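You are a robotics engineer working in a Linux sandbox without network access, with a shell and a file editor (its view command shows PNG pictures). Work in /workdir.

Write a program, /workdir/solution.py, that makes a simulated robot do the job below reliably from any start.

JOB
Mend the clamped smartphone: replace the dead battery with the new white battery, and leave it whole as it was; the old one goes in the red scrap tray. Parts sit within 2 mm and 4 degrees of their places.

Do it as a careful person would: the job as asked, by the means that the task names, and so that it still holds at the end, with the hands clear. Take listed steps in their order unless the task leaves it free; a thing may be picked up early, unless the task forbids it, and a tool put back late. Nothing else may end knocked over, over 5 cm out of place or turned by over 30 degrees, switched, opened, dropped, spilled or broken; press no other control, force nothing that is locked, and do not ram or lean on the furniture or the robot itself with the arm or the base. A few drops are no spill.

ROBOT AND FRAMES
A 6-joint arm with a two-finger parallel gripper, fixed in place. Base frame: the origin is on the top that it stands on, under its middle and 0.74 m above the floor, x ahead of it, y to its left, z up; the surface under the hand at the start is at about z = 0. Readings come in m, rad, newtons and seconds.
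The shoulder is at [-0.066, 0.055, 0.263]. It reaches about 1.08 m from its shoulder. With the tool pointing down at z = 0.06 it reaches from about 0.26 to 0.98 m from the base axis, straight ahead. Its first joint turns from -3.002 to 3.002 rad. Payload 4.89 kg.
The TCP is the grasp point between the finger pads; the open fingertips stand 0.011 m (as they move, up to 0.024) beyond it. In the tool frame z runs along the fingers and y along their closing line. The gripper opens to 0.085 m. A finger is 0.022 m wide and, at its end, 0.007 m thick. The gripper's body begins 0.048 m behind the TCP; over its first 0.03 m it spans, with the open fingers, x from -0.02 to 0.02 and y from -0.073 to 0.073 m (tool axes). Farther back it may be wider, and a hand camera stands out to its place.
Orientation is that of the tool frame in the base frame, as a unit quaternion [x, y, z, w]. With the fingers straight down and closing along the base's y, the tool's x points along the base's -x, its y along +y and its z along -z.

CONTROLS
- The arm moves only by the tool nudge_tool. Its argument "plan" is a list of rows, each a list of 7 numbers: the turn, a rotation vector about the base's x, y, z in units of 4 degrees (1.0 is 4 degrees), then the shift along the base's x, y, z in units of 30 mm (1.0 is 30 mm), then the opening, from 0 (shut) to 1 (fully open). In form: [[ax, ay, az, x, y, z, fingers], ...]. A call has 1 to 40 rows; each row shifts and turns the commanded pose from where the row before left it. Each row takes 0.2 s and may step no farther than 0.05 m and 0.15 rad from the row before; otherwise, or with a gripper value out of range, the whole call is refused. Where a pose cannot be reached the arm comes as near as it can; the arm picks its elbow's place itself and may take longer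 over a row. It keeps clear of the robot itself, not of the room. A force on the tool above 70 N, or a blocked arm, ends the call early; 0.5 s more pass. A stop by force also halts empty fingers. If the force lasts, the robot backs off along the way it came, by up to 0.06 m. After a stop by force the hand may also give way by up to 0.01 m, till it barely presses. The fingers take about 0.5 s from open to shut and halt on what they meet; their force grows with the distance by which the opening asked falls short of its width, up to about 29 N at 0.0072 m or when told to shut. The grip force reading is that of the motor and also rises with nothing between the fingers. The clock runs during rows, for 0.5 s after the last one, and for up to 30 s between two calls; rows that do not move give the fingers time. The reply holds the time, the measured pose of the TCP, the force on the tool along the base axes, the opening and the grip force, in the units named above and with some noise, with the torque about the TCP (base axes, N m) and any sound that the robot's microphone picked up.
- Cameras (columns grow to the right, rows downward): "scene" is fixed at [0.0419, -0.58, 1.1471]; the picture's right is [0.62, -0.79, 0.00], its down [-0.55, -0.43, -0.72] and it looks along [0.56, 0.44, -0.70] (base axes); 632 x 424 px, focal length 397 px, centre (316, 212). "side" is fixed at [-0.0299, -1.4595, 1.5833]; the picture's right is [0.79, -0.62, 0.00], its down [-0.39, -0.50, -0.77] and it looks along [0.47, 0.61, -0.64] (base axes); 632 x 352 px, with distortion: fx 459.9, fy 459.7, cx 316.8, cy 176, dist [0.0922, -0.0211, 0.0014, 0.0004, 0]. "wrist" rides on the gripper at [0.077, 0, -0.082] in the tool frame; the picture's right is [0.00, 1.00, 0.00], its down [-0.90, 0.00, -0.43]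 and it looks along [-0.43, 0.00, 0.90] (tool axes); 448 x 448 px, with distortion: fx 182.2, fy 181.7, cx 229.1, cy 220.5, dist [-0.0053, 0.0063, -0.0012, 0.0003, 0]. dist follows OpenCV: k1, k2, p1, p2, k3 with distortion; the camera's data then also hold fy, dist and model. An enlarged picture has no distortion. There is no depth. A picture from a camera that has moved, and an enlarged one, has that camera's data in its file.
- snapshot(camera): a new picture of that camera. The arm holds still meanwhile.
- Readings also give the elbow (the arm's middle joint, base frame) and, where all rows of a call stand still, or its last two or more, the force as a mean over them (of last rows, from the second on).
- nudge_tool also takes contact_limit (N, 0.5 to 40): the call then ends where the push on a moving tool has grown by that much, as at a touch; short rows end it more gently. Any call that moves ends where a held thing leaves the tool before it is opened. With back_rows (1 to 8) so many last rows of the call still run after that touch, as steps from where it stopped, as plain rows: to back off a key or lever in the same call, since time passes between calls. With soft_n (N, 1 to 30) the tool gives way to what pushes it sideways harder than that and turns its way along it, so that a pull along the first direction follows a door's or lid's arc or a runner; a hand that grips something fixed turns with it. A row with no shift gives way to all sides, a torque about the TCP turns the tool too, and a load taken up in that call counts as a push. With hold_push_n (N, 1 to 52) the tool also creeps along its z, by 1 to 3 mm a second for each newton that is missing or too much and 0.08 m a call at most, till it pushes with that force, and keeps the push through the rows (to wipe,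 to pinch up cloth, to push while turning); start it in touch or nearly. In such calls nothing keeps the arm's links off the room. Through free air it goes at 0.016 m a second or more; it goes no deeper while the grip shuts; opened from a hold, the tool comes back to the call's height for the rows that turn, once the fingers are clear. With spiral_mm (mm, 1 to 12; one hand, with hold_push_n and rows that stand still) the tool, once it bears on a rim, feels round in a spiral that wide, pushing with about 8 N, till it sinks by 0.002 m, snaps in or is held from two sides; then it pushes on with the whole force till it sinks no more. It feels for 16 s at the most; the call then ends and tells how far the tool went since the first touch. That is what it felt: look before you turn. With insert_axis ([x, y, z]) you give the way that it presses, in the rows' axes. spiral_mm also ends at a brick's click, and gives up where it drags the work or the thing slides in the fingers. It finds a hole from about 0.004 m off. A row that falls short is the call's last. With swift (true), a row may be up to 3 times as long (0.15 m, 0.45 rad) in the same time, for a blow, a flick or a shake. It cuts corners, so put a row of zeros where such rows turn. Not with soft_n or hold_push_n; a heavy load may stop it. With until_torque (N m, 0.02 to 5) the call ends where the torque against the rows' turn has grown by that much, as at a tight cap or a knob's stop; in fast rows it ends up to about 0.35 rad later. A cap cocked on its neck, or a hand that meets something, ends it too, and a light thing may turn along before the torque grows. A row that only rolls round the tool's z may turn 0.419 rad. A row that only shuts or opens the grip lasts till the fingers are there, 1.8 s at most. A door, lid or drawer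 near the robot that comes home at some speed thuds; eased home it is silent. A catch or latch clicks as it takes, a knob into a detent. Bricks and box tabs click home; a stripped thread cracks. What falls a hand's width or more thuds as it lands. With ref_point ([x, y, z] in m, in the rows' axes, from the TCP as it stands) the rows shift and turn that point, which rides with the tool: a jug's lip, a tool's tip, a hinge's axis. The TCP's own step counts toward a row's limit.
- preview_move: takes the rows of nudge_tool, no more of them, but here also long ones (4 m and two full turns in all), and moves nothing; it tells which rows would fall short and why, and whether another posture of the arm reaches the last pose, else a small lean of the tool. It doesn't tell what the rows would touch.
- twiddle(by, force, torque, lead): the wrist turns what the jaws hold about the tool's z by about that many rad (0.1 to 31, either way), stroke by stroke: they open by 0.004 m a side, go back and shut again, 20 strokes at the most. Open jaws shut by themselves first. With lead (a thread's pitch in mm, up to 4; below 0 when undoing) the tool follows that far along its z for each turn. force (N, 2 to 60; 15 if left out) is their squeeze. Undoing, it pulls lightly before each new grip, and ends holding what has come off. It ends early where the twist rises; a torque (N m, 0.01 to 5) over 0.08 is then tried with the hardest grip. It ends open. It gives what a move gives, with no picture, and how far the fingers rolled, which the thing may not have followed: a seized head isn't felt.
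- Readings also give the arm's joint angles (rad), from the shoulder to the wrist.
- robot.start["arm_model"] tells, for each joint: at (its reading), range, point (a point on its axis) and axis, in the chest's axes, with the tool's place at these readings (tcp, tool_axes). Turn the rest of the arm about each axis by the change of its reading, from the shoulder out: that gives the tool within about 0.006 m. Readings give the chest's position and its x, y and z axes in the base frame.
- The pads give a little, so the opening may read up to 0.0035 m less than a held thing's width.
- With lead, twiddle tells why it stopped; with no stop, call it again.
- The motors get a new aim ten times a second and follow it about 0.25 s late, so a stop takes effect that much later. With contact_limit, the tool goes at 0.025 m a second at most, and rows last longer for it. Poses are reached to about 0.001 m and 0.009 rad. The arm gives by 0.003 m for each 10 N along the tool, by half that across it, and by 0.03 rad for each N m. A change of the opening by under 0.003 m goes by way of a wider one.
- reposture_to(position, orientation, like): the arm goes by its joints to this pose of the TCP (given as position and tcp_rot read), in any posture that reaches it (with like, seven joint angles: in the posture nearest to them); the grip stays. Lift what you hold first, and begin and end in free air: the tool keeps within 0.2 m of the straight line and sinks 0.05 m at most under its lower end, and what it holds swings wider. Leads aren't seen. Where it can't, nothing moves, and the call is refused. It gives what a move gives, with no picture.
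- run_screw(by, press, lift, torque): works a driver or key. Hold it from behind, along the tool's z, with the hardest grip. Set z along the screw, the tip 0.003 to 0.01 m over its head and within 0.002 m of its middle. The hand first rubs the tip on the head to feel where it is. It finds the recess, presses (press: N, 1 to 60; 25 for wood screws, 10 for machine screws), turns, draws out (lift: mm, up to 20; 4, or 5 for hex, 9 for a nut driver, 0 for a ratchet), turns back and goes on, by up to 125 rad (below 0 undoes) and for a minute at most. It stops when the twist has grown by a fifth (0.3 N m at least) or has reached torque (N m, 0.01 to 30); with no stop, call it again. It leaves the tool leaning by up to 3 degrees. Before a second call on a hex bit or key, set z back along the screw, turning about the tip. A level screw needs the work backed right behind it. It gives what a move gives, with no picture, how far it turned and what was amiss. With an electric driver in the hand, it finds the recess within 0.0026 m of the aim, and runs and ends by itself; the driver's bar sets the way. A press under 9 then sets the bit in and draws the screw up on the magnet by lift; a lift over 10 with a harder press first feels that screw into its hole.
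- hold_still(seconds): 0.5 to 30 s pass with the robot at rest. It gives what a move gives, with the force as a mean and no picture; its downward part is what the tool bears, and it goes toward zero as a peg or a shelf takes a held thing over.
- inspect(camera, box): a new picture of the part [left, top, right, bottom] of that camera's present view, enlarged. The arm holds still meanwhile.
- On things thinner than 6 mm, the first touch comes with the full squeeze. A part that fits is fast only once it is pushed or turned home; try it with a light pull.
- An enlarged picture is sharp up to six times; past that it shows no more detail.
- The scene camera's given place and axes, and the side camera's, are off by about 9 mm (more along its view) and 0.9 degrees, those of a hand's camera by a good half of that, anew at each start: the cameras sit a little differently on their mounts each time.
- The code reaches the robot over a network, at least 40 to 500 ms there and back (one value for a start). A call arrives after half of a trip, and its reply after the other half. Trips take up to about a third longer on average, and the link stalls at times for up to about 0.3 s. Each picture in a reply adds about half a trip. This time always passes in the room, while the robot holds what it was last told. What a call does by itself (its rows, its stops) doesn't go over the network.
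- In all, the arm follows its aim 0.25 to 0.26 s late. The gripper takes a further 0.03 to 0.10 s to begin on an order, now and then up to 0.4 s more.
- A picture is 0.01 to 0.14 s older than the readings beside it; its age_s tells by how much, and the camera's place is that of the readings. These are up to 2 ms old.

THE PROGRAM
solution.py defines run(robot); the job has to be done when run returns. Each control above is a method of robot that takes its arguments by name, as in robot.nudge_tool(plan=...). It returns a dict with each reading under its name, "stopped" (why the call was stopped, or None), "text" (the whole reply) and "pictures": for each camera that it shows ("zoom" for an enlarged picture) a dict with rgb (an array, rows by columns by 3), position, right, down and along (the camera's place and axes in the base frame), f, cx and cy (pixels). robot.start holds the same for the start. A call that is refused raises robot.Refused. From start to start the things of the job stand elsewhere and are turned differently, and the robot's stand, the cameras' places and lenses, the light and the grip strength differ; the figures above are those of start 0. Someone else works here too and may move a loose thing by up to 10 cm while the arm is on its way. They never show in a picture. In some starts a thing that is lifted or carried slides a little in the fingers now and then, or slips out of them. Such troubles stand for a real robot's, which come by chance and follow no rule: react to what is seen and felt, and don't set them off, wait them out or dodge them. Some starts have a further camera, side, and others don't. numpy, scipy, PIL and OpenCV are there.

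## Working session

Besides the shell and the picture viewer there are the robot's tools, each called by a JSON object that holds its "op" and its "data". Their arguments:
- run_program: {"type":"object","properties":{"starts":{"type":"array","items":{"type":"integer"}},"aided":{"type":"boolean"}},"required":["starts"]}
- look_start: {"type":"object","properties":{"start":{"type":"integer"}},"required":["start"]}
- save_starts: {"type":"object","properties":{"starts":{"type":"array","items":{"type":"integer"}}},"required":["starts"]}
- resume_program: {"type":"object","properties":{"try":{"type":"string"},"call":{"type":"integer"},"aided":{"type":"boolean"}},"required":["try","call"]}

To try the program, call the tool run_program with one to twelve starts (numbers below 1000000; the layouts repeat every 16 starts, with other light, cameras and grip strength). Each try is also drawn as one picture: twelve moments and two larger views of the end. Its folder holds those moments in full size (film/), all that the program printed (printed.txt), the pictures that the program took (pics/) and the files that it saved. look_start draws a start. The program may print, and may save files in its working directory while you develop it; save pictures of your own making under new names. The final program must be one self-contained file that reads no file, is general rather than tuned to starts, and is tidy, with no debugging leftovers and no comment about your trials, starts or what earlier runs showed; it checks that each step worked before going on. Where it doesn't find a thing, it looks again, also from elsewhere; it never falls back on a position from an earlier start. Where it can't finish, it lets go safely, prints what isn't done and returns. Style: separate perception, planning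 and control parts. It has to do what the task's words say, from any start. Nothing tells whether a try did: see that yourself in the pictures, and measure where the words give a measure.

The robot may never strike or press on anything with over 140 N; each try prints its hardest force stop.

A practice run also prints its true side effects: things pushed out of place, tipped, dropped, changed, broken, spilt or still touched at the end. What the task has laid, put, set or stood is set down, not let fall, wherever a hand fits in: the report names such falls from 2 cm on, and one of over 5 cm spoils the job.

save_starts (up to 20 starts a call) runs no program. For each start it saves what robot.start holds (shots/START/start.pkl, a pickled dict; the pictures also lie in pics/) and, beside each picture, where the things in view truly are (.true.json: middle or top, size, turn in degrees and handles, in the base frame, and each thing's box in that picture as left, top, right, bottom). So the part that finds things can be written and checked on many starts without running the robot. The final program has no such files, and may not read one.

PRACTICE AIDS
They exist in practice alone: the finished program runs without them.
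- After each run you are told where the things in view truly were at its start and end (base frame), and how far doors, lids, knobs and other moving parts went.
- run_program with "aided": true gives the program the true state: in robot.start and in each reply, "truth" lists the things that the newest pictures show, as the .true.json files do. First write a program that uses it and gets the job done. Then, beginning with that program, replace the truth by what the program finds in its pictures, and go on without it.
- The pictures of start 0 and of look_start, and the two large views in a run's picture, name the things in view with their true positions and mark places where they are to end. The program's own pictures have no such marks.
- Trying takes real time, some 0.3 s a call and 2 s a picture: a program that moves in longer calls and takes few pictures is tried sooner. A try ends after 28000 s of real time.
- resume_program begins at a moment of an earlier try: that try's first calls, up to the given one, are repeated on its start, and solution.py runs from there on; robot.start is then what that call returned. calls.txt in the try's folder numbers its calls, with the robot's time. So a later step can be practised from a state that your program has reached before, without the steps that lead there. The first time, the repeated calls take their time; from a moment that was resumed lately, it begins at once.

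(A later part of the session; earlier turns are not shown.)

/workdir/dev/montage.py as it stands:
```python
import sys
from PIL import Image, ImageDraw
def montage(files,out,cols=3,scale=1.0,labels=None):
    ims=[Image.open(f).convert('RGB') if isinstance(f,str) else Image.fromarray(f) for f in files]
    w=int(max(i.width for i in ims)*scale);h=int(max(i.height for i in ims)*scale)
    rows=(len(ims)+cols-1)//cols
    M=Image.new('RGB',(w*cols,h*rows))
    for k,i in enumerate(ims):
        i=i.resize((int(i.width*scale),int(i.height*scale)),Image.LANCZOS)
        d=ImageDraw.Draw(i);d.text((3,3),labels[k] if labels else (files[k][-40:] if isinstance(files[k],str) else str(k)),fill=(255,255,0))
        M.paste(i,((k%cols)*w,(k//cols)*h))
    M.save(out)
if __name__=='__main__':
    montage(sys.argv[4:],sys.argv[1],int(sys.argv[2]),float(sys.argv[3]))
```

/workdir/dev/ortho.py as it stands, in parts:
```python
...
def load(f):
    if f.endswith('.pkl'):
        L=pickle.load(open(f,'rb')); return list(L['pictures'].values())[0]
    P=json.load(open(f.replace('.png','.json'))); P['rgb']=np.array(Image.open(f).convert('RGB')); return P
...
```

View /workdir/start0/pics/000_scene.png

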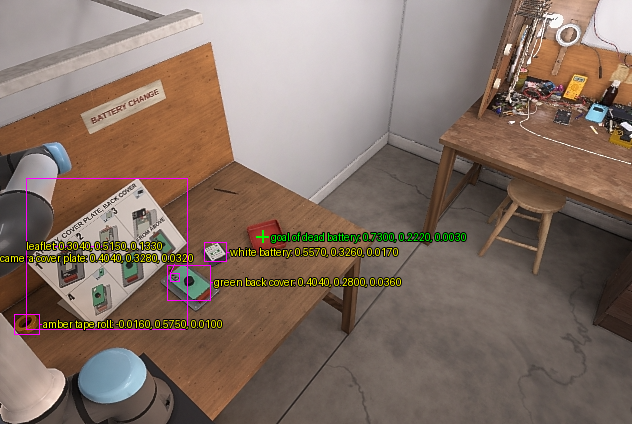

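```bash
cd /workdir; cat dev/ba.py; python3 - <<'E'
import pickle,json
s=pickle.load(open('shots/0/start.pkl','rb'))
print({k:(v if k not in('pictures','text') else type(v)) for k,v in s.items()})
print(s['text'])
for k,p in s['pictures'].items(): print(k,{a:b for a,b in p.items() if a!='rgb'})
print(json.dumps(json.load(open('shots/0/pics/000_scene.true.json')))[:3000])
E
ls runs/011_start0 runs/012_start0
```

```text
import sys; sys.path.insert(0,'/workdir/dev')
import vis
from vis import *
from ortho import load
from scipy.optimize import least_squares
np.set_printoptions(precision=3,suppress=True,linewidth=170)
R='/workdir/runs/011_start0/'
c=(0,0,0)
M={'A':[Shape(0,0,72,147.6,7,0,8,c,GREEN),Shape(0,-8,32,32,16,14,14,c,(0.8,-0.8,0)),Shape(-18.5,57.5,8,8,4,3,0,c,DARK),Shape(-18.5,43,8,8,4,3,0,c,DARK),Shape(-18.5,50,18,32,1,0,0,c,(0.8,-0.8,0))],
   'B':[Shape(0,0,56,72,2,0,5,c,BRIGHT),Shape(0,33.5,55,4.3,0,0,0,c,GREEN,'b'),Shape(0,-5.5,33.8,11.5,0,0,0,c,GREEN),Shape(17.2,23.5,3.4,7.4,0,0,0,c,DARK)]+[Shape(x,-18.7,6.2,6.2,3.1,0,0,c,DARK) for x in (-19.7,-10.1,-0.5,9.1,18.7)],
   'E':[Shape(0,0,61.5,41.5,3.5,0,1,c,DARK),Shape(21.5,-4,7,20,0,0,0,c,BRIGHT),Shape(-18.5,2,16,29,4,6,6,c,BRIGHT),Shape(-18.5,9.3,8,8,4,6,0,c,DARK),Shape(-18.5,-5.2,8,8,4,6,0,c,DARK)],
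   'D':[Shape(0,0,55,71.5,2,0,5,c,BRIGHT),Shape(0,-5.5,32,32,16,0,0,c,RED),Shape(0,-5.5,24,11.5,0,0,0,c,BRIGHT,'l')],
   'P':[Shape(21.5,-4,7,20,0,0,0,c,BRIGHT),Shape(-18.5,2,16,29,4,6,6,c,BRIGHT),Shape(-18.5,9.3,8,8,4,6,0,c,DARK),Shape(-18.5,-5.2,8,8,4,6,0,c,DARK)]}
T={'A':flat_pose((0.404,0.28,0.033),0),'B':flat_pose((0.555,0.32,0.019),np.radians(-16)),'E':flat_pose((0.567,0.136,0.001),0),'D':flat_pose((0.404,0.269,0.030),0),'P':flat_pose((0.404,0.328,0.030),0)}
V={k:[View(load(R+f'{k if k!="P" else "D"}{i}.pkl')) for i in range(9)] for k in M}
mount=np.eye(4); intr=np.zeros(3)
def setcam():
    for k in V:
        for v in V[k]:
            if not hasattr(v,'f0'): v.f0=v.f; v.c0=v.centre.copy()
            v.camera=v.given@mount; v.f=v.f0*(1+intr[0]); v.centre=v.c0+intr[1:]
def run(keys,reach,geo=False,intrinsics=False,zfree=False,fixmount=False):
    global mount,intr
    E={k:Edges(M[k]) for k in keys}
    m={k:[match_edges(v,E[k],T[k],reach) for v in V[k]] for k in keys}
    ng={k:len(M[k])*5 for k in keys}
    def unpack(x):
        mt=mount@twist(x[:6]); it=intr+x[6:9]*[1,1000,1000]; o=9; Ts={};G={}
        for k in keys:
            Ts[k]=T[k]@twist([x[o],x[o+1],x[o+2],0,0,x[o+3]]); o+=4
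            G[k]=x[o:o+ng[k]].reshape(-1,5); o+=ng[k]
        return mt,it,Ts,G
    def res(x,split=False):
        mt,it,Ts,G=unpack(x); out=[];sp={}
        for k in keys:
            e=E[k]; g=G[k][e.shape]
            P=e.points+np.c_[g[:,0]+e.normals[:,0]*g[:,2]/2,g[:,1]+e.normals[:,1]*g[:,3]/2,g[:,4]]
            W=apply(Ts[k],P); sp[k]=[]
            for v,mm in zip(V[k],m[k]):
                f=mm['found']; cam=v.given@mt; loc=(W[f]-cam[:3,3])@cam[:3,:3]
                uv=loc[:,:2]/loc[:,2:]*v.f0*(1+it[0])+v.c0+it[1:]
                r=np.einsum('ij,ij->i',uv-mm['pixel'][f],mm['across'][f])/mm['scale'][f]; out.append(r); sp[k].append((r,e.shape[f]))
        if split: return sp
        w=np.r_[np.full(6,1e6 if fixmount else 1.),np.full(3,1. if intrinsics else 1e6)]
        for k in keys:
            g=np.full((len(M[k]),5),30. if geo else 1e6); g[0,[0,1,4]]=1e6
            for j,s in enumerate(M[k]):
                if s.z==0 and s.depth==0: g[j,4]=1e6
            w=np.r_[w,1,1,1 if zfree else 1e6,1,g.ravel()]
        return np.r_[np.concatenate(out),w*x]
    n=9+sum(4+ng[k] for k in keys); x=np.zeros(n)
    for it in range(6):
        r=res(x); J=np.array([(res(x+np.eye(n)[i]*1e-6)-r)/1e-6 for i in range(n)]).T
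        w=1/(1+(r/max(reach*0.15,0.12))**2); w[-n:]=1
        x-=np.linalg.solve(J.T@(J*w[:,None]),J.T@(r*w))
    sp=res(x,True); mount,intr,Ts,G=unpack(x); T.update(Ts); setcam()
    for k in keys:
        M[k]=[replace(s,x=s.x+g[0],y=s.y+g[1],width=s.width+g[2],length=s.length+g[3],z=s.z+g[4],radius=min(s.radius,(s.width+g[2])/2,(s.length+g[3])/2)) for s,g in zip(M[k],G[k]*1000)]
    return sp
def report(sp):
    print('mount',mount[:3,3]*1000,np.degrees(Rotation.from_matrix(mount[:3,:3]).as_rotvec()),'intr',intr)
    for k in sp:
        print(k,T[k][:3,3]*1000,np.degrees(np.arctan2(T[k][1,0],T[k][0,0])).round(2),'mad/view',np.array([np.median(np.abs(r)) for r,_ in sp[k]]))
        r=np.concatenate([a for a,_ in sp[k]]); sh=np.concatenate([a for _,a in sp[k]])
        for j,s in enumerate(M[k]): print('   ',np.array([s.x,s.y,s.width,s.length,s.z]).round(2),'mad',np.median(np.abs(r[sh==j])).round(3),'n',(sh==j).sum())
if __name__=='__main__':
    setcam()
    for reach in (7,5,3,2,1): sp=run(['A'],reach)
    report(sp)
    for reach in (2,1.5,1): run(list('BEDP'),reach,fixmount=True)
    for reach in (1,0.7,0.7): sp=run(list(M),reach,geo=True,zfree=True)
    report(sp)
    for reach in (0.7,0.7): sp=run(list(M),reach,geo=True,zfree=True,intrinsics=True)
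    report(sp)
    import pickle; pickle.dump((mount,intr,T,M),open('/workdir/dev/ba.pkl','wb'))
{'stopped': None, 'text': <class 'str'>, 'time_s': 0.0, 'position': [0.1587, 0.5586, 0.3344], 'tcp_rot': [0.0, 1.0, 0.0, 0.0], 'force': [-0.7, 0.5, 0.3], 'ft_torque': [-0.01, -0.02, 0.01], 'opening': 0.085, 'finger_force': 0.0, 'joint angles': [1.157, 0.175, 0.0, 1.669, 1.843, 1.571, 1.157], 'elbow': [0.0824, 0.0703, 0.6809], 'chest position': [-0.0001, 0.0, 0.263], 'chest axes': [[1.0, -0.0002, 0.0], [0.0002, 1.0, 0.0], [0.0, 0.0, 1.0]], 'pictures': <class 'dict'>, 'arm_model': {'at': [1.15768, 0.17436, 0.0, 1.66784, 1.84254, 1.5708, 1.15803], 'range': [[-2.96706, 2.96706], [-1.65806, 1.95477], [0.0, 0.0], [0.03491, 2.86234], [-1.15192, 4.76475], [-2.96706, 2.96706], [-3.05433, 3.05433]], 'point': [[0.06, 0.0, 0.0], [-0.0664, 0.0554, 0.0], [-0.0664, 0.0554, 0.0], [0.0832, 0.0703, 0.4186], [0.2348, 0.4162, 0.3135], [0.1185, 0.4672, 0.3135], [0.1587, 0.5588, 0.2135]], 'axis': [[0.0, 0.0, 1.0], [-0.9158, 0.4015, 0.0], [0.0, 0.0, 0.0], [-0.9158, 0.4015, 0.0], [0.9158, -0.4015, 0.0], [-0.4015, -0.9158, -0.0002], [0.0, 0.0002, -1.0]], 'slides': [False, False, False, False, False, False, False], 'tcp': [0.1587, 0.5588, 0.0714], 'tool_axes': [[-1.0, 0.0004, 0.0], [0.0004, 1.0, 0.0002], [0.0, 0.0002, -1.0]]}}
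time_s: 0.0
position: [0.1587, 0.5586, 0.3344]
tcp_rot: [0.0, 1.0, 0.0, 0.0]
force: [-0.7, 0.5, 0.3]
ft_torque: [-0.01, -0.02, 0.01]
opening: 0.085
finger_force: 0.0
joint angles: [1.157, 0.175, 0.0, 1.669, 1.843, 1.571, 1.157]
elbow: [0.0824, 0.0703, 0.6809]
chest position: [-0.0001, 0.0, 0.263]
chest axes: [[1.0, -0.0002, 0.0], [0.0002, 1.0, 0.0], [0.0, 0.0, 1.0]]
scene {'position': array([ 0.0419, -0.58  ,  1.1471]), 'right': array([ 0.6178, -0.7864,  0.    ]), 'down': array([-0.5495, -0.4317, -0.7154]), 'along': array([ 0.5625,  0.4419, -0.6988]), 'f': 396.6, 'cx': 316.0, 'cy': 212.0, 'age_s': 0.033}
wrist {'position': array([0.0823, 0.558 , 0.4161]), 'right': array([-1.1e-03,  1.0e+00,  1.0e-04]), 'down': array([0.9027, 0.001 , 0.4303]), 'along': array([ 4.303e-01,  6.000e-04, -9.027e-01]), 'f': 182.2, 'cx': 229.1, 'cy': 220.5, 'fy': 181.7, 'dist': array([-0.0053,  0.0063, -0.0012,  0.0003,  0.    ]), 'model': 'radial', 'age_s': 0.043}
side {'position': array([-0.0299, -1.4595,  1.5833]), 'right': array([ 0.788 , -0.6157,  0.    ]), 'down': array([-0.3944, -0.5048, -0.7679]), 'along': array([ 0.4728,  0.6051, -0.6406]), 'f': 459.9, 'cx': 316.8, 'cy': 176.0, 'fy': 459.7, 'dist': array([ 0.0922, -0.0211,  0.0014,  0.0004,  0.    ]), 'model': 'radial', 'age_s': 0.033}
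{"time_s": 0.0, "things": [{"name": "white battery", "centre": [0.557, 0.326, 0.017], "size": [0.055, 0.084, 0.005], "yaw": -16.0, "tilt": 0, "foot_top_z": [0.014, 0.019], "box": [204, 242, 226, 261]}, {"name": "camera cover plate", "centre": [0.404, 0.328, 0.032], "size": [0.061, 0.041, 0.007], "yaw": 0.0, "tilt": 0, "foot_top_z": [0.029, 0.036], "box": [170, 273, 179, 281]}, {"name": "green back cover", "centre": [0.404, 0.28, 0.036], "size": [0.072, 0.148, 0.022], "yaw": 0.0, "tilt": 0, "foot_top_z": [0.025, 0.047], "box": [167, 265, 210, 300]}, {"name": "red scrap tray", "top": [0.73, 0.222, 0.003], "size": [0.108, 0.124], "yaw": -32.0}, {"name": "leaflet", "centre": [0.304, 0.515, 0.133], "size": [0.42, 0.193, 0.265], "yaw": 8.0, "tilt": 0, "foot_top_z": [0.0, 0.265], "box": [26, 178, 187, 329]}, {"name": "amber tape roll", "centre": [-0.016, 0.575, 0.01], "size": [0.061, 0.063, 0.02], "yaw": 0.0, "tilt": 0, "foot_top_z": [0.0, 0.02], "box": [14, 314, 39, 334]}]}
runs/011_start0:
A0.pkl
A1.pkl
A2.pkl
A3.pkl
A4.pkl
A5.pkl
A6.pkl
A7.pkl
A8.pkl
B0.pkl
B1.pkl
B2.pkl
B3.pkl
B4.pkl
B5.pkl
B6.pkl
B7.pkl
B8.pkl
C0.pkl
D0.pkl
D1.pkl
D2.pkl
D3.pkl
D4.pkl
D5.pkl
D6.pkl
D7.pkl
D8.pkl
E0.pkl
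E1.pkl
E2.pkl
E3.pkl
E4.pkl
E5.pkl
E6.pkl
E7.pkl
E8.pkl
F0.pkl
H0.pkl
H1.pkl
H2.pkl
H3.pkl
calls.txt
film
film.png
pics
printed.txt
solution.py

runs/012_start0:
A10.pkl
A11.pkl
A12.pkl
A13.pkl
A14.pkl
A15.pkl
A16.pkl
A9.pkl
B10.pkl
B11.pkl
B12.pkl
B13.pkl
B14.pkl
B15.pkl
B16.pkl
B9.pkl
C0.pkl
D10.pkl
D11.pkl
D12.pkl
D13.pkl
D14.pkl
D15.pkl
D16.pkl
D9.pkl
E10.pkl
E11.pkl
E12.pkl
E13.pkl
E14.pkl
E15.pkl
E16.pkl
E9.pkl
F0.pkl
H0.pkl
H1.pkl
H2.pkl
H3.pkl
calls.txt
film
film.png
pics
printed.txt
solution.py
```

```bash
cd /workdir; python3 - <<'E'
import sys; sys.path.insert(0,'dev')
from ortho import load
from montage import montage
fs=['A0','A3','B0','C0','D0','D1','E0','F0','H0','H1','H2','H3']
montage([load(f'runs/011_start0/{f}.pkl')['rgb'] for f in fs],'/tmp/m.png',4,0.9,fs)
E
```

```text
(no output)
```

View /tmp/m.png

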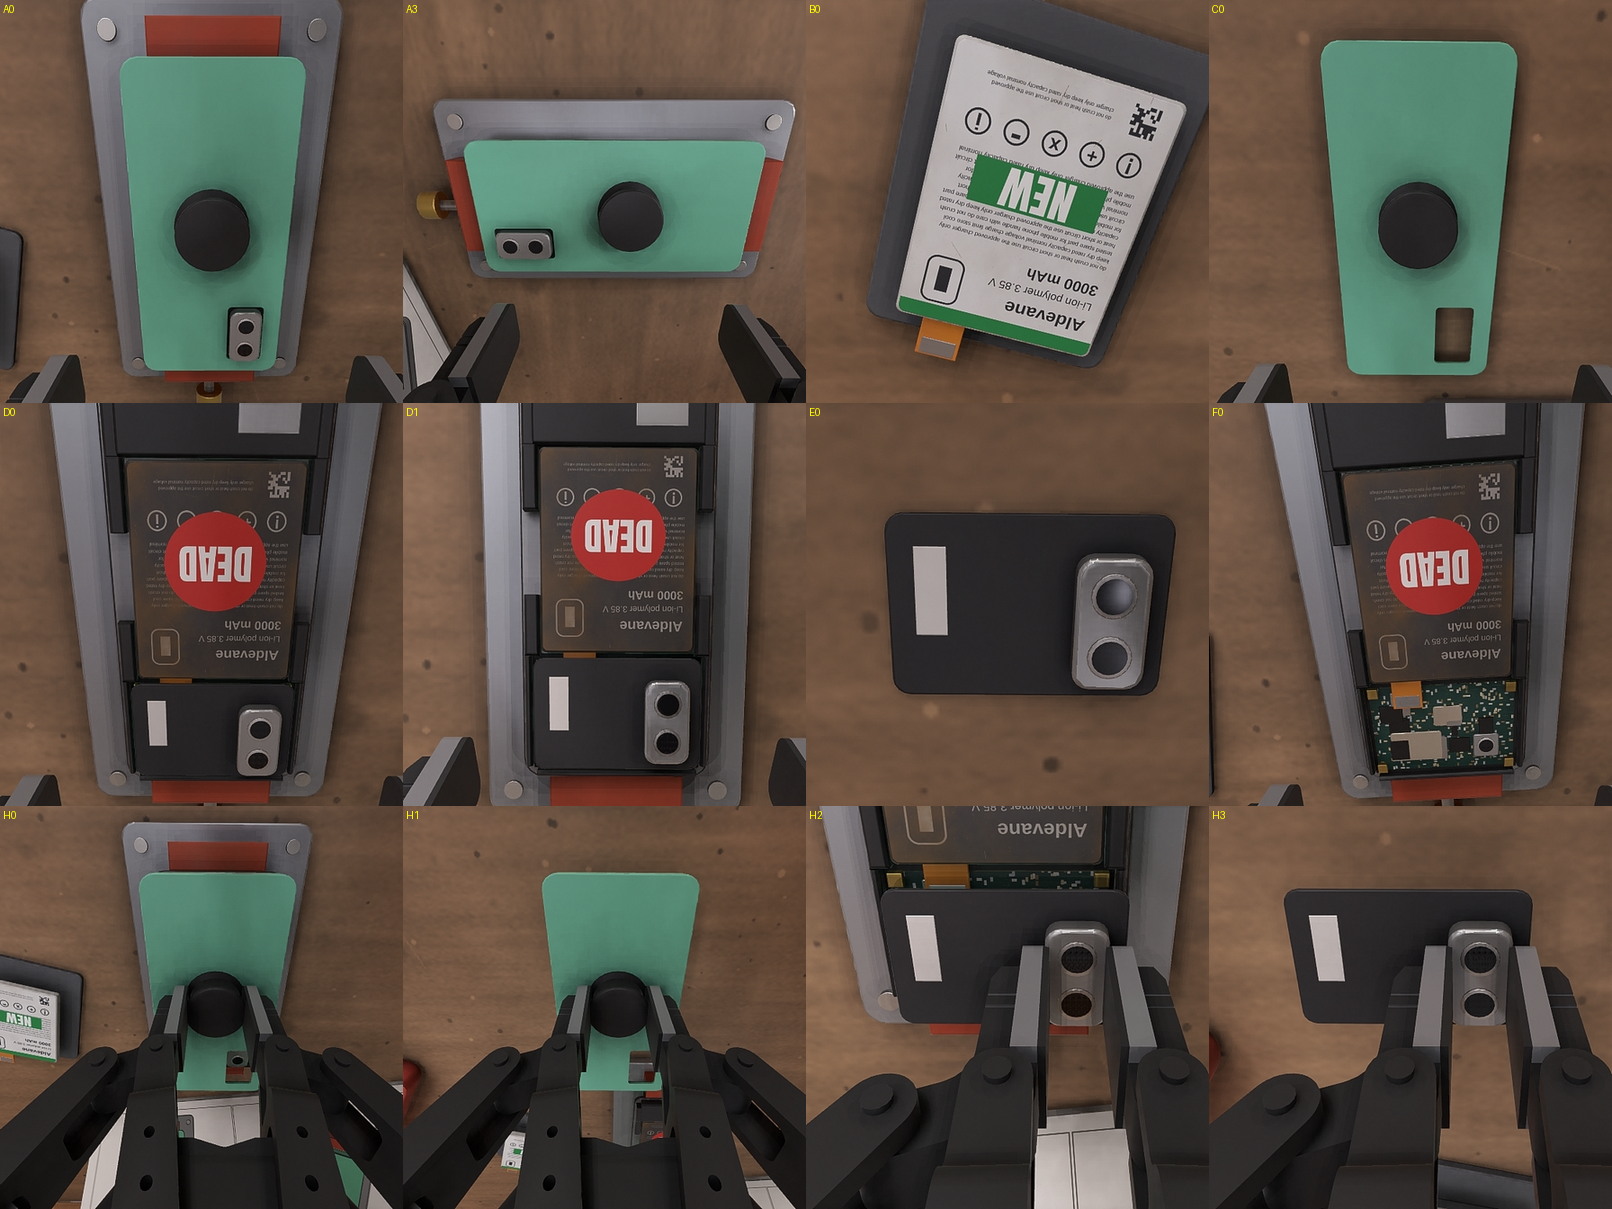

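```bash
cd /workdir; for f in 5 6 7 8 9; do echo "## e$f"; cat dev/e$f.py; done; cat runs/011_start0/calls.txt | tail -30
```

```text
## e5
def run(robot):
    a=Arm(robot)
    a.go([0.404,0.30,0.10],down(90,0),g=0.03/0.085,say=False)
    a.fine([0.3855,0.331,0.062],say=False)
    brief(a.go([0.3855,0.331,0.050],step=0.001,contact_limit=2.5,say=False))
    brief(a.by([0,0,0.0005],say=False))
    brief(a.go(g=0,hold=3,say=False))
    a.zoom('wrist',[144,200,304,360],'g0')
    for i in range(5):
        brief(a.by([0,0,0.001],hold=2,say=False))
    brief(a.by([0,0,0.04],step=0.01,say=False))
    a.zoom('wrist',[144,200,304,360],'g1'); a.tr('plate')
    a.go([0.52,0.12,0.10],say=False)
    a.go([0.52,0.12,0.035],say=False)
    brief(a.go([0.52,0.12,0.02],step=0.001,contact_limit=3,say=False))
    brief(a.go(g=0.03/0.085,hold=2,say=False))
    a.by([0,0,0.06],say=False)
    a.zoom('wrist',[124,100,324,300],'o0'); a.last=robot.hold_still(seconds=0.5);a.tr('plate')
    a.go([0.404,0.37,0.07],down(90,0),g=0.066/0.085,say=False)
    a.zoom('wrist',[124,50,324,250],'o1')
    a.fine([0.404,0.269,0.055],say=False)
    brief(a.go([0.404,0.269,0.035],step=0.001,contact_limit=2.5,say=False))
    brief(a.by([0,0,0.0035],say=False))
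    brief(a.go(g=0,hold=3,say=False))
    a.zoom('wrist',[104,140,344,380],'g2')
    for i in range(8):
        brief(a.by([0,0,0.001],hold=2,say=False))
    brief(a.by([0,0,0.04],step=0.01,say=False))
    a.zoom('wrist',[104,140,344,380],'g3'); a.tr('dead')
    a.go([0.73,0.222,0.10],down(58),say=False)
    a.go([0.73,0.222,0.035],say=False)
    brief(a.go([0.73,0.222,0.02],step=0.001,contact_limit=3,say=False))
    brief(a.go(g=0.066/0.085,hold=2,say=False))
    a.by([0,0,0.07],say=False)
    a.go([0.404,0.33,0.10],down(90),g=1,say=False)
    a.zoom('wrist',[64,0,384,320],'o2')
## e6
def seat(a,n=8,d=0.0007):
    brief(a.by([0,0,-0.012],step=0.001,contact_limit=2.5,say=False))
    for i in range(n):
        L=a.by([0,0,-d],hold=2,say=False); brief(L)
        if L['force'][2]>16: break
def run(robot):
    a=Arm(robot)
    a.go([0.555,0.32,0.07],down(74,0),g=0.07/0.085,say=False)
    a.zoom('wrist',[104,100,344,340],'n0')
    a.fine([0.555,0.32,0.0352],say=False)
    brief(a.go(g=0,hold=3,say=False))
    a.by([0,0,0.04],step=0.02,say=False)
    a.zoom('wrist',[104,140,344,380],'g0')
    a.go([0.404,0.269,0.075],down(90),say=False)
    a.fine([0.404,0.269,0.054],down(90),say=False); a.tr('white')
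    seat(a)
    a.zoom('wrist',[104,140,344,380],'g1'); a.tr('white')
    brief(a.go(g=0.066/0.085,hold=2,say=False))
    a.by([0,0,0.04],step=0.02,say=False)
    print('PLATE')
    a.go([0.5189,0.1205,0.08],g=0.03/0.085,say=False)
    a.fine([0.5189,0.1205,0.0262],say=False)
    brief(a.go(g=0,hold=3,say=False))
    a.by([0,0,0.05],step=0.02,say=False)
    a.go([0.3855,0.331,0.075],say=False)
    a.fine([0.3855,0.331,0.060],say=False); a.tr('plate')
    seat(a)
    a.zoom('wrist',[144,200,304,360],'g2'); a.tr('plate')
    brief(a.go(g=0.03/0.085,hold=2,say=False))
    a.by([0,0,0.04],step=0.02,say=False)
    a.zoom('wrist',[104,100,344,340],'g3')
    print('COVER')
    a.go([0.4385,0.0787,0.09],g=0.05/0.085,say=False)
    a.fine([0.4385,0.0787,0.0337],say=False)
    brief(a.go(g=0,hold=3,say=False))
    a.by([0,0,0.05],step=0.02,say=False)
    a.go([0.404,0.272,0.085],say=False)
    a.fine([0.404,0.272,0.069],say=False); a.tr('cover')
    seat(a)
    brief(a.go(g=0.05/0.085,hold=2,say=False))
    a.by([0,0,0.04],step=0.02,say=False)
    a.go([0.404,0.33,0.10],down(90),g=1,say=False)
    a.zoom('wrist',[64,0,384,320],'o2')
## e7
def seat(a,n=8,d=0.0007,lim=8):
    brief(a.by([0,0,-0.012],step=0.001,contact_limit=2.5,say=False))
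    for i in range(n):
        L=a.by([0,0,-d],hold=2,say=False); brief(L)
        if L['force'][2]>lim: break
def run(robot):
    a=Arm(robot)
    a.go([0.555,0.32,0.07],down(74,0),g=0.07/0.085,say=False)
    a.zoom('wrist',[104,100,344,340],'n0')
    a.fine([0.555,0.32,0.0352],say=False)
    brief(a.go(g=0,hold=3,say=False))
    brief(a.by([0,0,0.04],step=0.02,say=False))
    a.zoom('wrist',[104,140,344,380],'g0')
    L=a.go([0.404,0.269,0.075],down(90),say=False); brief(L); print(L['stopped'])
    a.last=robot.hold_still(seconds=0.5); brief(a.last); a.tr('white')
    if a.last['opening']<0.05:
        a.go([0.555,0.32,0.08],down(74,0),g=0.07/0.085,say=False); a.snap('wrist'); a.last=robot.hold_still(seconds=0.5)
        t=[t for t in a.last['truth'] if 'white' in t['name']][0]; print(t)
        y=np.radians(t['yaw']); c=np.array(t['centre'][:2])-0.006*np.array([-np.sin(y),np.cos(y)])
        a.go([*c,0.06],down(90+t['yaw']),say=False)
        a.fine([*c,0.0352],say=False)
        brief(a.go(g=0,hold=3,say=False))
        brief(a.by([0,0,0.04],step=0.02,say=False))
        brief(a.go([0.404,0.269,0.075],down(90),say=False))
    a.fine([0.404,0.269,0.054],down(90),say=False); a.tr('white')
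    a.zoom('wrist',[104,140,344,380],'g1')
    seat(a)
    a.zoom('wrist',[104,140,344,380],'g2'); a.tr('white')
    a.sync(); brief(a.go(hold=2,say=False))
    brief(a.go(g=0.066/0.085,hold=2,say=False))
    brief(a.by([0,0,0.04],step=0.02,say=False))
    a.zoom('wrist',[104,100,344,340],'g3')
## e8
def seat(a,n=8,d=0.0007,lim=8):
    brief(a.by([0,0,-0.012],step=0.001,contact_limit=2.5,say=False))
    for i in range(n):
        L=a.by([0,0,-d],hold=2,say=False); brief(L)
        if L['force'][2]>lim: break
def run(robot):
    a=Arm(robot)
    a.go([0.404,0.269,0.065],down(90),g=0.02/0.085,hold=2,say=False)
    seat(a,12,0.001,20); a.tr('white')
    brief(a.by([0,0,0.02],step=0.004,say=False))
    print('regrip test')
    a.go([0.404,0.269,0.065],g=0.066/0.085,hold=2,say=False)
    a.fine([0.404,0.269,0.046],say=False)
    for w in (0.061,0.058,0.055,0.05,0.0):
        brief(a.go(g=w/0.085,hold=2,say=False))
    print('push again')
    for i in range(4): brief(a.by([0,0,-0.001],hold=2,say=False))
    print('pull')
    for i in range(8): brief(a.by([0,0,0.001],hold=2,say=False))
    print('push again')
    for i in range(7): brief(a.by([0,0,-0.001],hold=2,say=False))
    a.sync(); brief(a.go(hold=2,say=False))
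    brief(a.go(g=0.066/0.085,hold=2,say=False)); a.tr('white')
## e9
def run(robot):
    a=Arm(robot)
    a.go([0.44,0.33,0.32],down(0),say=False)
    a.go([0.46,0.25,0.15],down(90),say=False)
    for i,v in enumerate(VIEWS): look(a,f'A{i}',[0.404,0.28,0.033],(0.05,0.09),*v)
    a.go([0.5,0.3,0.12],down(74),say=False)
    for i,v in enumerate(VIEWS): look(a,f'B{i}',[0.556,0.323,0.019],(0.042,0.05),v[0],v[1],v[2]-0.02)
    a.go([0.404,0.272,0.09],down(90),g=0.05/0.085,say=False)
    a.fine([0.404,0.272,0.0585],say=False)
    brief(a.go(g=0,hold=3,say=False))
    brief(a.by([0,0,0.018],step=0.005,say=False))
    a.zoom('wrist',[64,100,384,420],'H0')
    brief(a.go([0.46,0.08,0.0765],say=False))
    a.zoom('wrist',[64,100,384,420],'H1')
    a.go([0.46,0.08,0.040],say=False)
    brief(a.go([0.46,0.08,0.025],step=0.001,contact_limit=3,say=False))
    brief(a.go(g=0.05/0.085,hold=2,say=False))
    a.by([0,0,0.07],say=False)
    look(a,'C0',[0.46,0.088,0.008],(0.045,0.085),90,0,0.17)
    for i,v in enumerate(VIEWS): look(a,f'D{i}',[0.404,0.29,0.030],(0.04,0.07),v[0],v[1],v[2]-0.015)
    a.go([0.404,0.30,0.10],down(90,0),g=0.03/0.085,say=False)
    a.fine([0.3855,0.331,0.0552],say=False)
    brief(a.go(g=0,hold=3,say=False))
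    brief(a.by([0,0,0.012],step=0.004,say=False))
    a.zoom('wrist',[134,190,284,340],'H2')
    brief(a.go([0.55,0.14,0.067],say=False))
    a.zoom('wrist',[134,190,284,340],'H3')
    a.go([0.55,0.14,0.032],say=False)
    brief(a.go([0.55,0.14,0.02],step=0.001,contact_limit=3,say=False))
    brief(a.go(g=0.03/0.085,hold=2,say=False))
    a.by([0,0,0.06],say=False)
    for i,v in enumerate(VIEWS): look(a,f'E{i}',[0.568,0.137,0.002],(0.038,0.03),v[0],v[1],v[2]-0.01)
    a.go([0.404,0.30,0.10],down(90,0),say=False)
    look(a,'F0',[0.404,0.29,0.030],(0.04,0.07),90,0,0.15)
79 102.2 s nudge_tool
80 103.7 s nudge_tool
81 103.9 s inspect
82 106.3 s nudge_tool
83 106.5 s inspect
84 107.5 s nudge_tool
85 109.4 s nudge_tool
86 110.9 s nudge_tool
87 112.0 s nudge_tool
88 113.1 s nudge_tool
89 113.3 s inspect
90 114.9 s nudge_tool
91 115.0 s inspect
92 117.5 s nudge_tool
93 117.7 s inspect
94 119.8 s nudge_tool
95 120.0 s inspect
96 123.6 s nudge_tool
97 123.8 s inspect
98 126.2 s nudge_tool
99 126.4 s inspect
100 128.8 s nudge_tool
101 129.0 s inspect
102 130.6 s nudge_tool
103 130.8 s inspect
104 133.6 s nudge_tool
105 133.8 s inspect
106 135.8 s nudge_tool
107 136.9 s nudge_tool
108 137.1 s inspect
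```

```bash
cd /workdir; python3 - <<'E'
import sys,pickle,json; sys.path.insert(0,'dev')
import numpy as np
from vis import *
np.set_printoptions(precision=3,suppress=True,linewidth=170)
m,i,T,M=pickle.load(open('dev/ba3.pkl','rb'))
print(m)
for k in M:
    print(k,T[k][:3,3]*1000,np.degrees(np.arctan2(T[k][1,0],T[k][0,0])))
    for s in M[k]: print('  ',np.round([s.x,s.y,s.width,s.length,s.radius,s.z,s.depth],2),s.contrast,s.sides)
for n in range(16):
    try: s=pickle.load(open(f'shots/{n}/start.pkl','rb'))
    except: continue
    th={}
    import glob
    for f in glob.glob(f'shots/{n}/pics/*.true.json'):
        for t in json.load(open(f))['things']: th[t['name']]=t
    g=lambda k:(th[k].get('centre',th[k].get('top'))[:2],th[k]['yaw']) if k in th else None
    print(n,s['position'],np.round(s['joint angles'][0],2),list(s['pictures']),'cover',g('green back cover'),'leaf',g('leaflet'),'new',g('white battery'),'tray',g('red scrap tray'))
E
python3 dev/montage.py /tmp/m.png 2 1.3 shots/5/pics/000_scene.png shots/8/pics/000_scene.png shots/14/pics/000_scene.png shots/5/pics/000_wrist.png; cat runs/013_start1/printed.txt | head -30
```

```text
[[ 1.     0.003  0.002 -0.004]
 [-0.003  1.     0.004  0.001]
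 [-0.002 -0.004  1.     0.001]
 [ 0.     0.     0.     1.   ]]
A [404.61  279.167  31.53 ] 0.013513002442826357
   [ -0.    -0.    72.   148.07   7.    -0.     8.  ] (-0.8, 0.8, 0.0) lrtb
   [-0.06 -7.99 31.72 31.79 15.85 14.89 14.  ] (0.8, -0.8, 0) lrtb
   [-18.03  57.     7.66   7.76   3.8    4.96   0.  ] (-0.58, -0.58, -0.58) lrtb
   [-18.03  42.98   7.68   7.75   3.8    5.     0.  ] (-0.58, -0.58, -0.58) lrtb
   [-18.01  50.03  18.22  32.41   1.     0.28   0.  ] (0.8, -0.8, 0) lrtb
B [555.548 319.489  18.508] -15.796704476682594
   [-0.    0.   55.93 71.98  2.    0.    5.  ] (0.58, 0.58, 0.58) lrtb
   [ 4.75 33.24 55.    4.47  0.    0.45  0.  ] (-0.8, 0.8, 0.0) b
   [-0.05 -5.77 33.67 11.63  0.    0.59  0.  ] (-0.8, 0.8, 0.0) lrtb
   [17.3  22.99  3.43  7.29  0.    0.74  0.  ] (-0.58, -0.58, -0.58) lrtb
   [-19.39 -18.96   6.19   6.17   3.07   0.7    0.  ] (-0.58, -0.58, -0.58) lrtb
   [ -9.85 -18.96   6.19   6.17   3.07   0.7    0.  ] (-0.58, -0.58, -0.58) lrtb
   [ -0.32 -18.96   6.19   6.17   3.07   0.7    0.  ] (-0.58, -0.58, -0.58) lrtb
   [  9.22 -18.96   6.18   6.18   3.07   0.71   0.  ] (-0.58, -0.58, -0.58) lrtb
   [ 18.68 -18.96   6.18   6.17   3.07   0.72   0.  ] (-0.58, -0.58, -0.58) lrtb
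E [567.533 135.607   1.318] -0.09265156194191014
   [-0.    0.   61.94 41.96  3.5   0.    1.  ] (-0.58, -0.58, -0.58) lrtb
   [21.46 -4.06  7.02 19.98  0.    0.66  0.  ] (0.58, 0.58, 0.58) lrtb
   [-17.98   2.09  16.02  29.73   4.     5.23   6.  ] (0.58, 0.58, 0.58) lrtb
   [-17.96   8.97   7.84   7.85   3.91   6.56   0.  ] (-0.58, -0.58, -0.58) lrtb
   [-17.97  -5.01   7.84   7.86   3.91   6.56   0.  ] (-0.58, -0.58, -0.58) lrtb
D [404.564 267.97   30.652] -0.01637994713501622
   [ 0.    0.   54.49 70.88  2.    0.    5.  ] (0.58, 0.58, 0.58) lrtb
   [-0.03 -5.56 33.58 31.3  15.64 -0.45  0.  ] (0.8, -0.8, 0.0) lrtb
   [ 0.05 -4.24 23.96 11.5   0.   -0.55  0.  ] (0.58, 0.58, 0.58) l
P [404.559 327.144  30.442] 0.02468257996430886
   [21.5  -4.    7.07 20.11  0.    0.    0.  ] (0.58, 0.58, 0.58) lrtb
   [-18.05   2.1   15.99  29.9    4.     4.73   6.  ] (0.58, 0.58, 0.58) lrtb
   [-18.04   9.05   7.78   7.79   3.86   6.06   0.  ] (-0.58, -0.58, -0.58) lrtb
   [-18.05  -4.96   7.78   7.78   3.86   6.09   0.  ] (-0.58, -0.58, -0.58) lrtb
0 [0.1587, 0.5586, 0.3344] 1.16 ['scene', 'wrist', 'side'] cover ([0.404, 0.28], 0.0) leaf ([0.304, 0.515], 8.0) new ([0.557, 0.326], -16.0) tray ([0.73, 0.222], -32.0)
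1 [0.2855, 0.4479, 0.2557] 0.83 ['scene', 'wrist', 'side'] cover ([0.404, 0.18], 0.0) leaf ([0.336, 0.409], 8.0) new ([0.555, 0.198], 34.0) tray ([0.703, 0.288], -2.0)
2 [0.432, 0.1099, 0.3449] -0.06 ['scene', 'wrist', 'side'] cover ([0.354, 0.28], 0.0) leaf None new ([0.525, 0.295], -3.0) tray ([0.673, 0.334], 12.0)
3 [0.2866, 0.3606, 0.342] 0.69 ['scene', 'wrist', 'side'] cover ([0.354, 0.28], 0.0) leaf ([0.428, 0.526], -3.0) new ([0.476, 0.334], -4.0) tray ([0.625, 0.219], 2.0)
4 [0.3886, 0.2588, 0.3098] 0.34 ['scene', 'wrist', 'side'] cover ([0.304, 0.28], 0.0) leaf ([0.239, 0.519], 11.0) new ([0.468, 0.296], 13.0) tray ([0.62, 0.227], 15.0)
5 [0.3092, -0.5356, 0.3212] -1.36 ['scene', 'wrist', 'side'] cover ([0.18, -0.254], -90.0) leaf ([0.417, -0.296], -95.0) new ([0.198, -0.42], -75.0) tray ([0.184, -0.56], -88.0)
6 [0.4716, -0.0205, 0.296] -0.38 ['scene', 'wrist', 'side'] cover ([0.304, 0.18], 0.0) leaf None new ([0.45, 0.186], 0.0) tray ([0.632, 0.19], 12.0)
7 [0.1576, 0.5379, 0.2641] 1.14 ['scene', 'wrist', 'side'] cover ([0.254, 0.28], 0.0) leaf ([0.313, 0.531], -10.0) new ([0.411, 0.277], -14.0) tray ([0.56, 0.203], -20.0)
8 [-0.008, -0.4689, 0.3366] -2.0 ['scene', 'wrist', 'side'] cover ([0.28, -0.204], -90.0) leaf None new ([0.278, -0.358], -64.0) tray ([0.239, -0.523], -79.0)
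9 [0.2011, 0.5444, 0.3019] 1.08 ['scene', 'wrist', 'side'] cover ([0.254, 0.28], 0.0) leaf ([0.182, 0.533], 12.0) new ([0.403, 0.305], -32.0) tray ([0.591, 0.336], -26.0)
10 [0.2484, 0.3839, 0.2596] 0.8 ['scene', 'wrist', 'side'] cover ([0.304, 0.28], 0.0) leaf ([0.264, 0.508], 10.0) new ([0.439, 0.265], -32.0) tray ([0.628, 0.327], -30.0)
11 [0.2742, 0.5097, 0.3498] 0.93 ['scene', 'wrist', 'side'] cover ([0.404, 0.23], 0.0) leaf ([0.459, 0.497], -4.0) new ([0.556, 0.263], -7.0) tray ([0.723, 0.231], -7.0)
13 [0.5426, 0.2414, 0.276] 0.21 ['scene', 'wrist', 'side'] cover ([0.404, 0.18], 0.0) leaf ([0.491, 0.453], 6.0) new ([0.559, 0.157], -22.0) tray ([0.705, 0.235], 5.0)
14 [0.3933, -0.2959, 0.3146] -1.03 ['scene', 'wrist', 'side'] cover ([0.18, -0.254], -90.0) leaf ([0.44, -0.169], -88.0) new ([0.219, -0.409], -105.0) tray ([0.084, -0.546], -90.0)
15 [0.327, 0.4443, 0.3391] 0.77 ['scene', 'wrist', 'side'] cover ([0.354, 0.28], 0.0) leaf ([0.485, 0.528], 2.0) new ([0.48, 0.334], 20.0) tray ([0.521, 0.154], 6.0)
[400.3 180.  100. ] [-0.2  1.4  1.3] [0.134, 0.155, 0.0, 2.464, 2.621, 1.571, -1.433] [-0.706, 0.708, -0.001, 0.001]
[400.6 180.  100. ] [-0.5  1.4  1.3] [0.134, 0.155, 0.0, 2.464, 2.621, 1.571, -1.433] [-0.706, 0.708, -0.001, 0.001]
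[400.9 180.  100. ] [-0.8  1.4  1.3] [0.134, 0.155, 0.0, 2.464, 2.621, 1.571, -1.433] [-0.706, 0.708, -0.001, 0.001]
[401.2 180.  100. ] [-0.1  2.   1.2] [0.136, 0.157, 0.0, 2.461, 2.62, 1.571, -1.431] [-0.706, 0.708, -0.001, 0.001]
[401.5 180.  100. ] [-0.   1.5  1.4] [0.134, 0.157, 0.0, 2.461, 2.62, 1.571, -1.435] [-0.706, 0.708, -0.001, 0.001]
[401.8 180.  100. ] [-0.3  1.5  1.3] [0.134, 0.157, 0.0, 2.461, 2.62, 1.571, -1.435] [-0.706, 0.708, -0.001, 0.001]
[401.5 180.  100. ] [-0.   1.5  1.3] [0.134, 0.157, 0.0, 2.461, 2.62, 1.571, -1.435] [-0.706, 0.708, -0.001, 0.001]
[401.2 180.  100. ] [0.3 1.5 1.3] [0.134, 0.157, 0.0, 2.461, 2.62, 1.571, -1.435] [-0.706, 0.708, -0.001, 0.001]
[400.9 180.  100. ] [0.6 1.5 1.3] [0.134, 0.157, 0.0, 2.461, 2.62, 1.571, -1.435] [-0.706, 0.708, -0.001, 0.001]
[400.6 180.  100. ] [0.1 0.6 1.3] [0.133, 0.155, 0.0, 2.464, 2.621, 1.571, -1.436] [-0.706, 0.708, -0.001, 0.001]
[400.3 180.  100. ] [-0.1  1.4  1.1] [0.134, 0.155, 0.0, 2.464, 2.621, 1.571, -1.433] [-0.706, 0.708, -0.001, 0.001]
[400. 180. 100.] [0.3 1.4 1.1] [0.134, 0.155, 0.0, 2.464, 2.621, 1.571, -1.433] [-0.706, 0.708, -0.001, 0.001]
[400.  180.3 100. ] [0.3 1.1 1.1] [0.134, 0.155, 0.0, 2.464, 2.621, 1.571, -1.433] [-0.706, 0.708, -0.001, 0.001]
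[400.  180.6 100. ] [0.3 0.8 1.1] [0.134, 0.155, 0.0, 2.464, 2.621, 1.571, -1.433] [-0.706, 0.708, -0.001, 0.001]
[400.  180.9 100. ] [0.3 0.5 1.1] [0.134, 0.155, 0.0, 2.464, 2.621, 1.571, -1.433] [-0.706, 0.708, -0.001, 0.001]
[400.  181.2 100. ] [-0.5  1.   1. ] [0.136, 0.155, 0.0, 2.466, 2.621, 1.571, -1.431] [-0.706, 0.708, -0.001, 0.001]
[400.  181.5 100. ] [0.2 1.  1.2] [0.138, 0.157, 0.0, 2.463, 2.621, 1.571, -1.429] [-0.706, 0.708, -0.001, 0.001]
[400.  181.5  99. ] [0.  1.3 1.1] [0.138, 0.161, 0.0, 2.464, 2.625, 1.571, -1.429] [-0.706, 0.708, -0.001, 0.001]
[400.  181.5  98. ] [-0.3  1.8  1.3] [0.14, 0.162, 0.0, 2.464, 2.628, 1.571, -1.428] [-0.706, 0.708, -0.001, 0.001]
[400.  181.5  97. ] [-0.2  1.7  0.8] [0.14, 0.168, 0.0, 2.466, 2.634, 1.571, -1.428] [-0.706, 0.708, -0.001, 0.001]
[400.  181.5  96. ] [-0.3  1.6  0.8] [0.14, 0.171, 0.0, 2.466, 2.639, 1.571, -1.428] [-0.706, 0.708, -0.001, 0.001]
[400.  181.5  95. ] [-0.3  1.7  0.7] [0.14, 0.175, 0.0, 2.468, 2.642, 1.571, -1.428] [-0.706, 0.708, -0.001, 0.001]
[400.  181.5  94. ] [0.5 1.  0.7] [0.138, 0.178, 0.0, 2.468, 2.646, 1.571, -1.429] [-0.706, 0.708, -0.001, 0.001]
```

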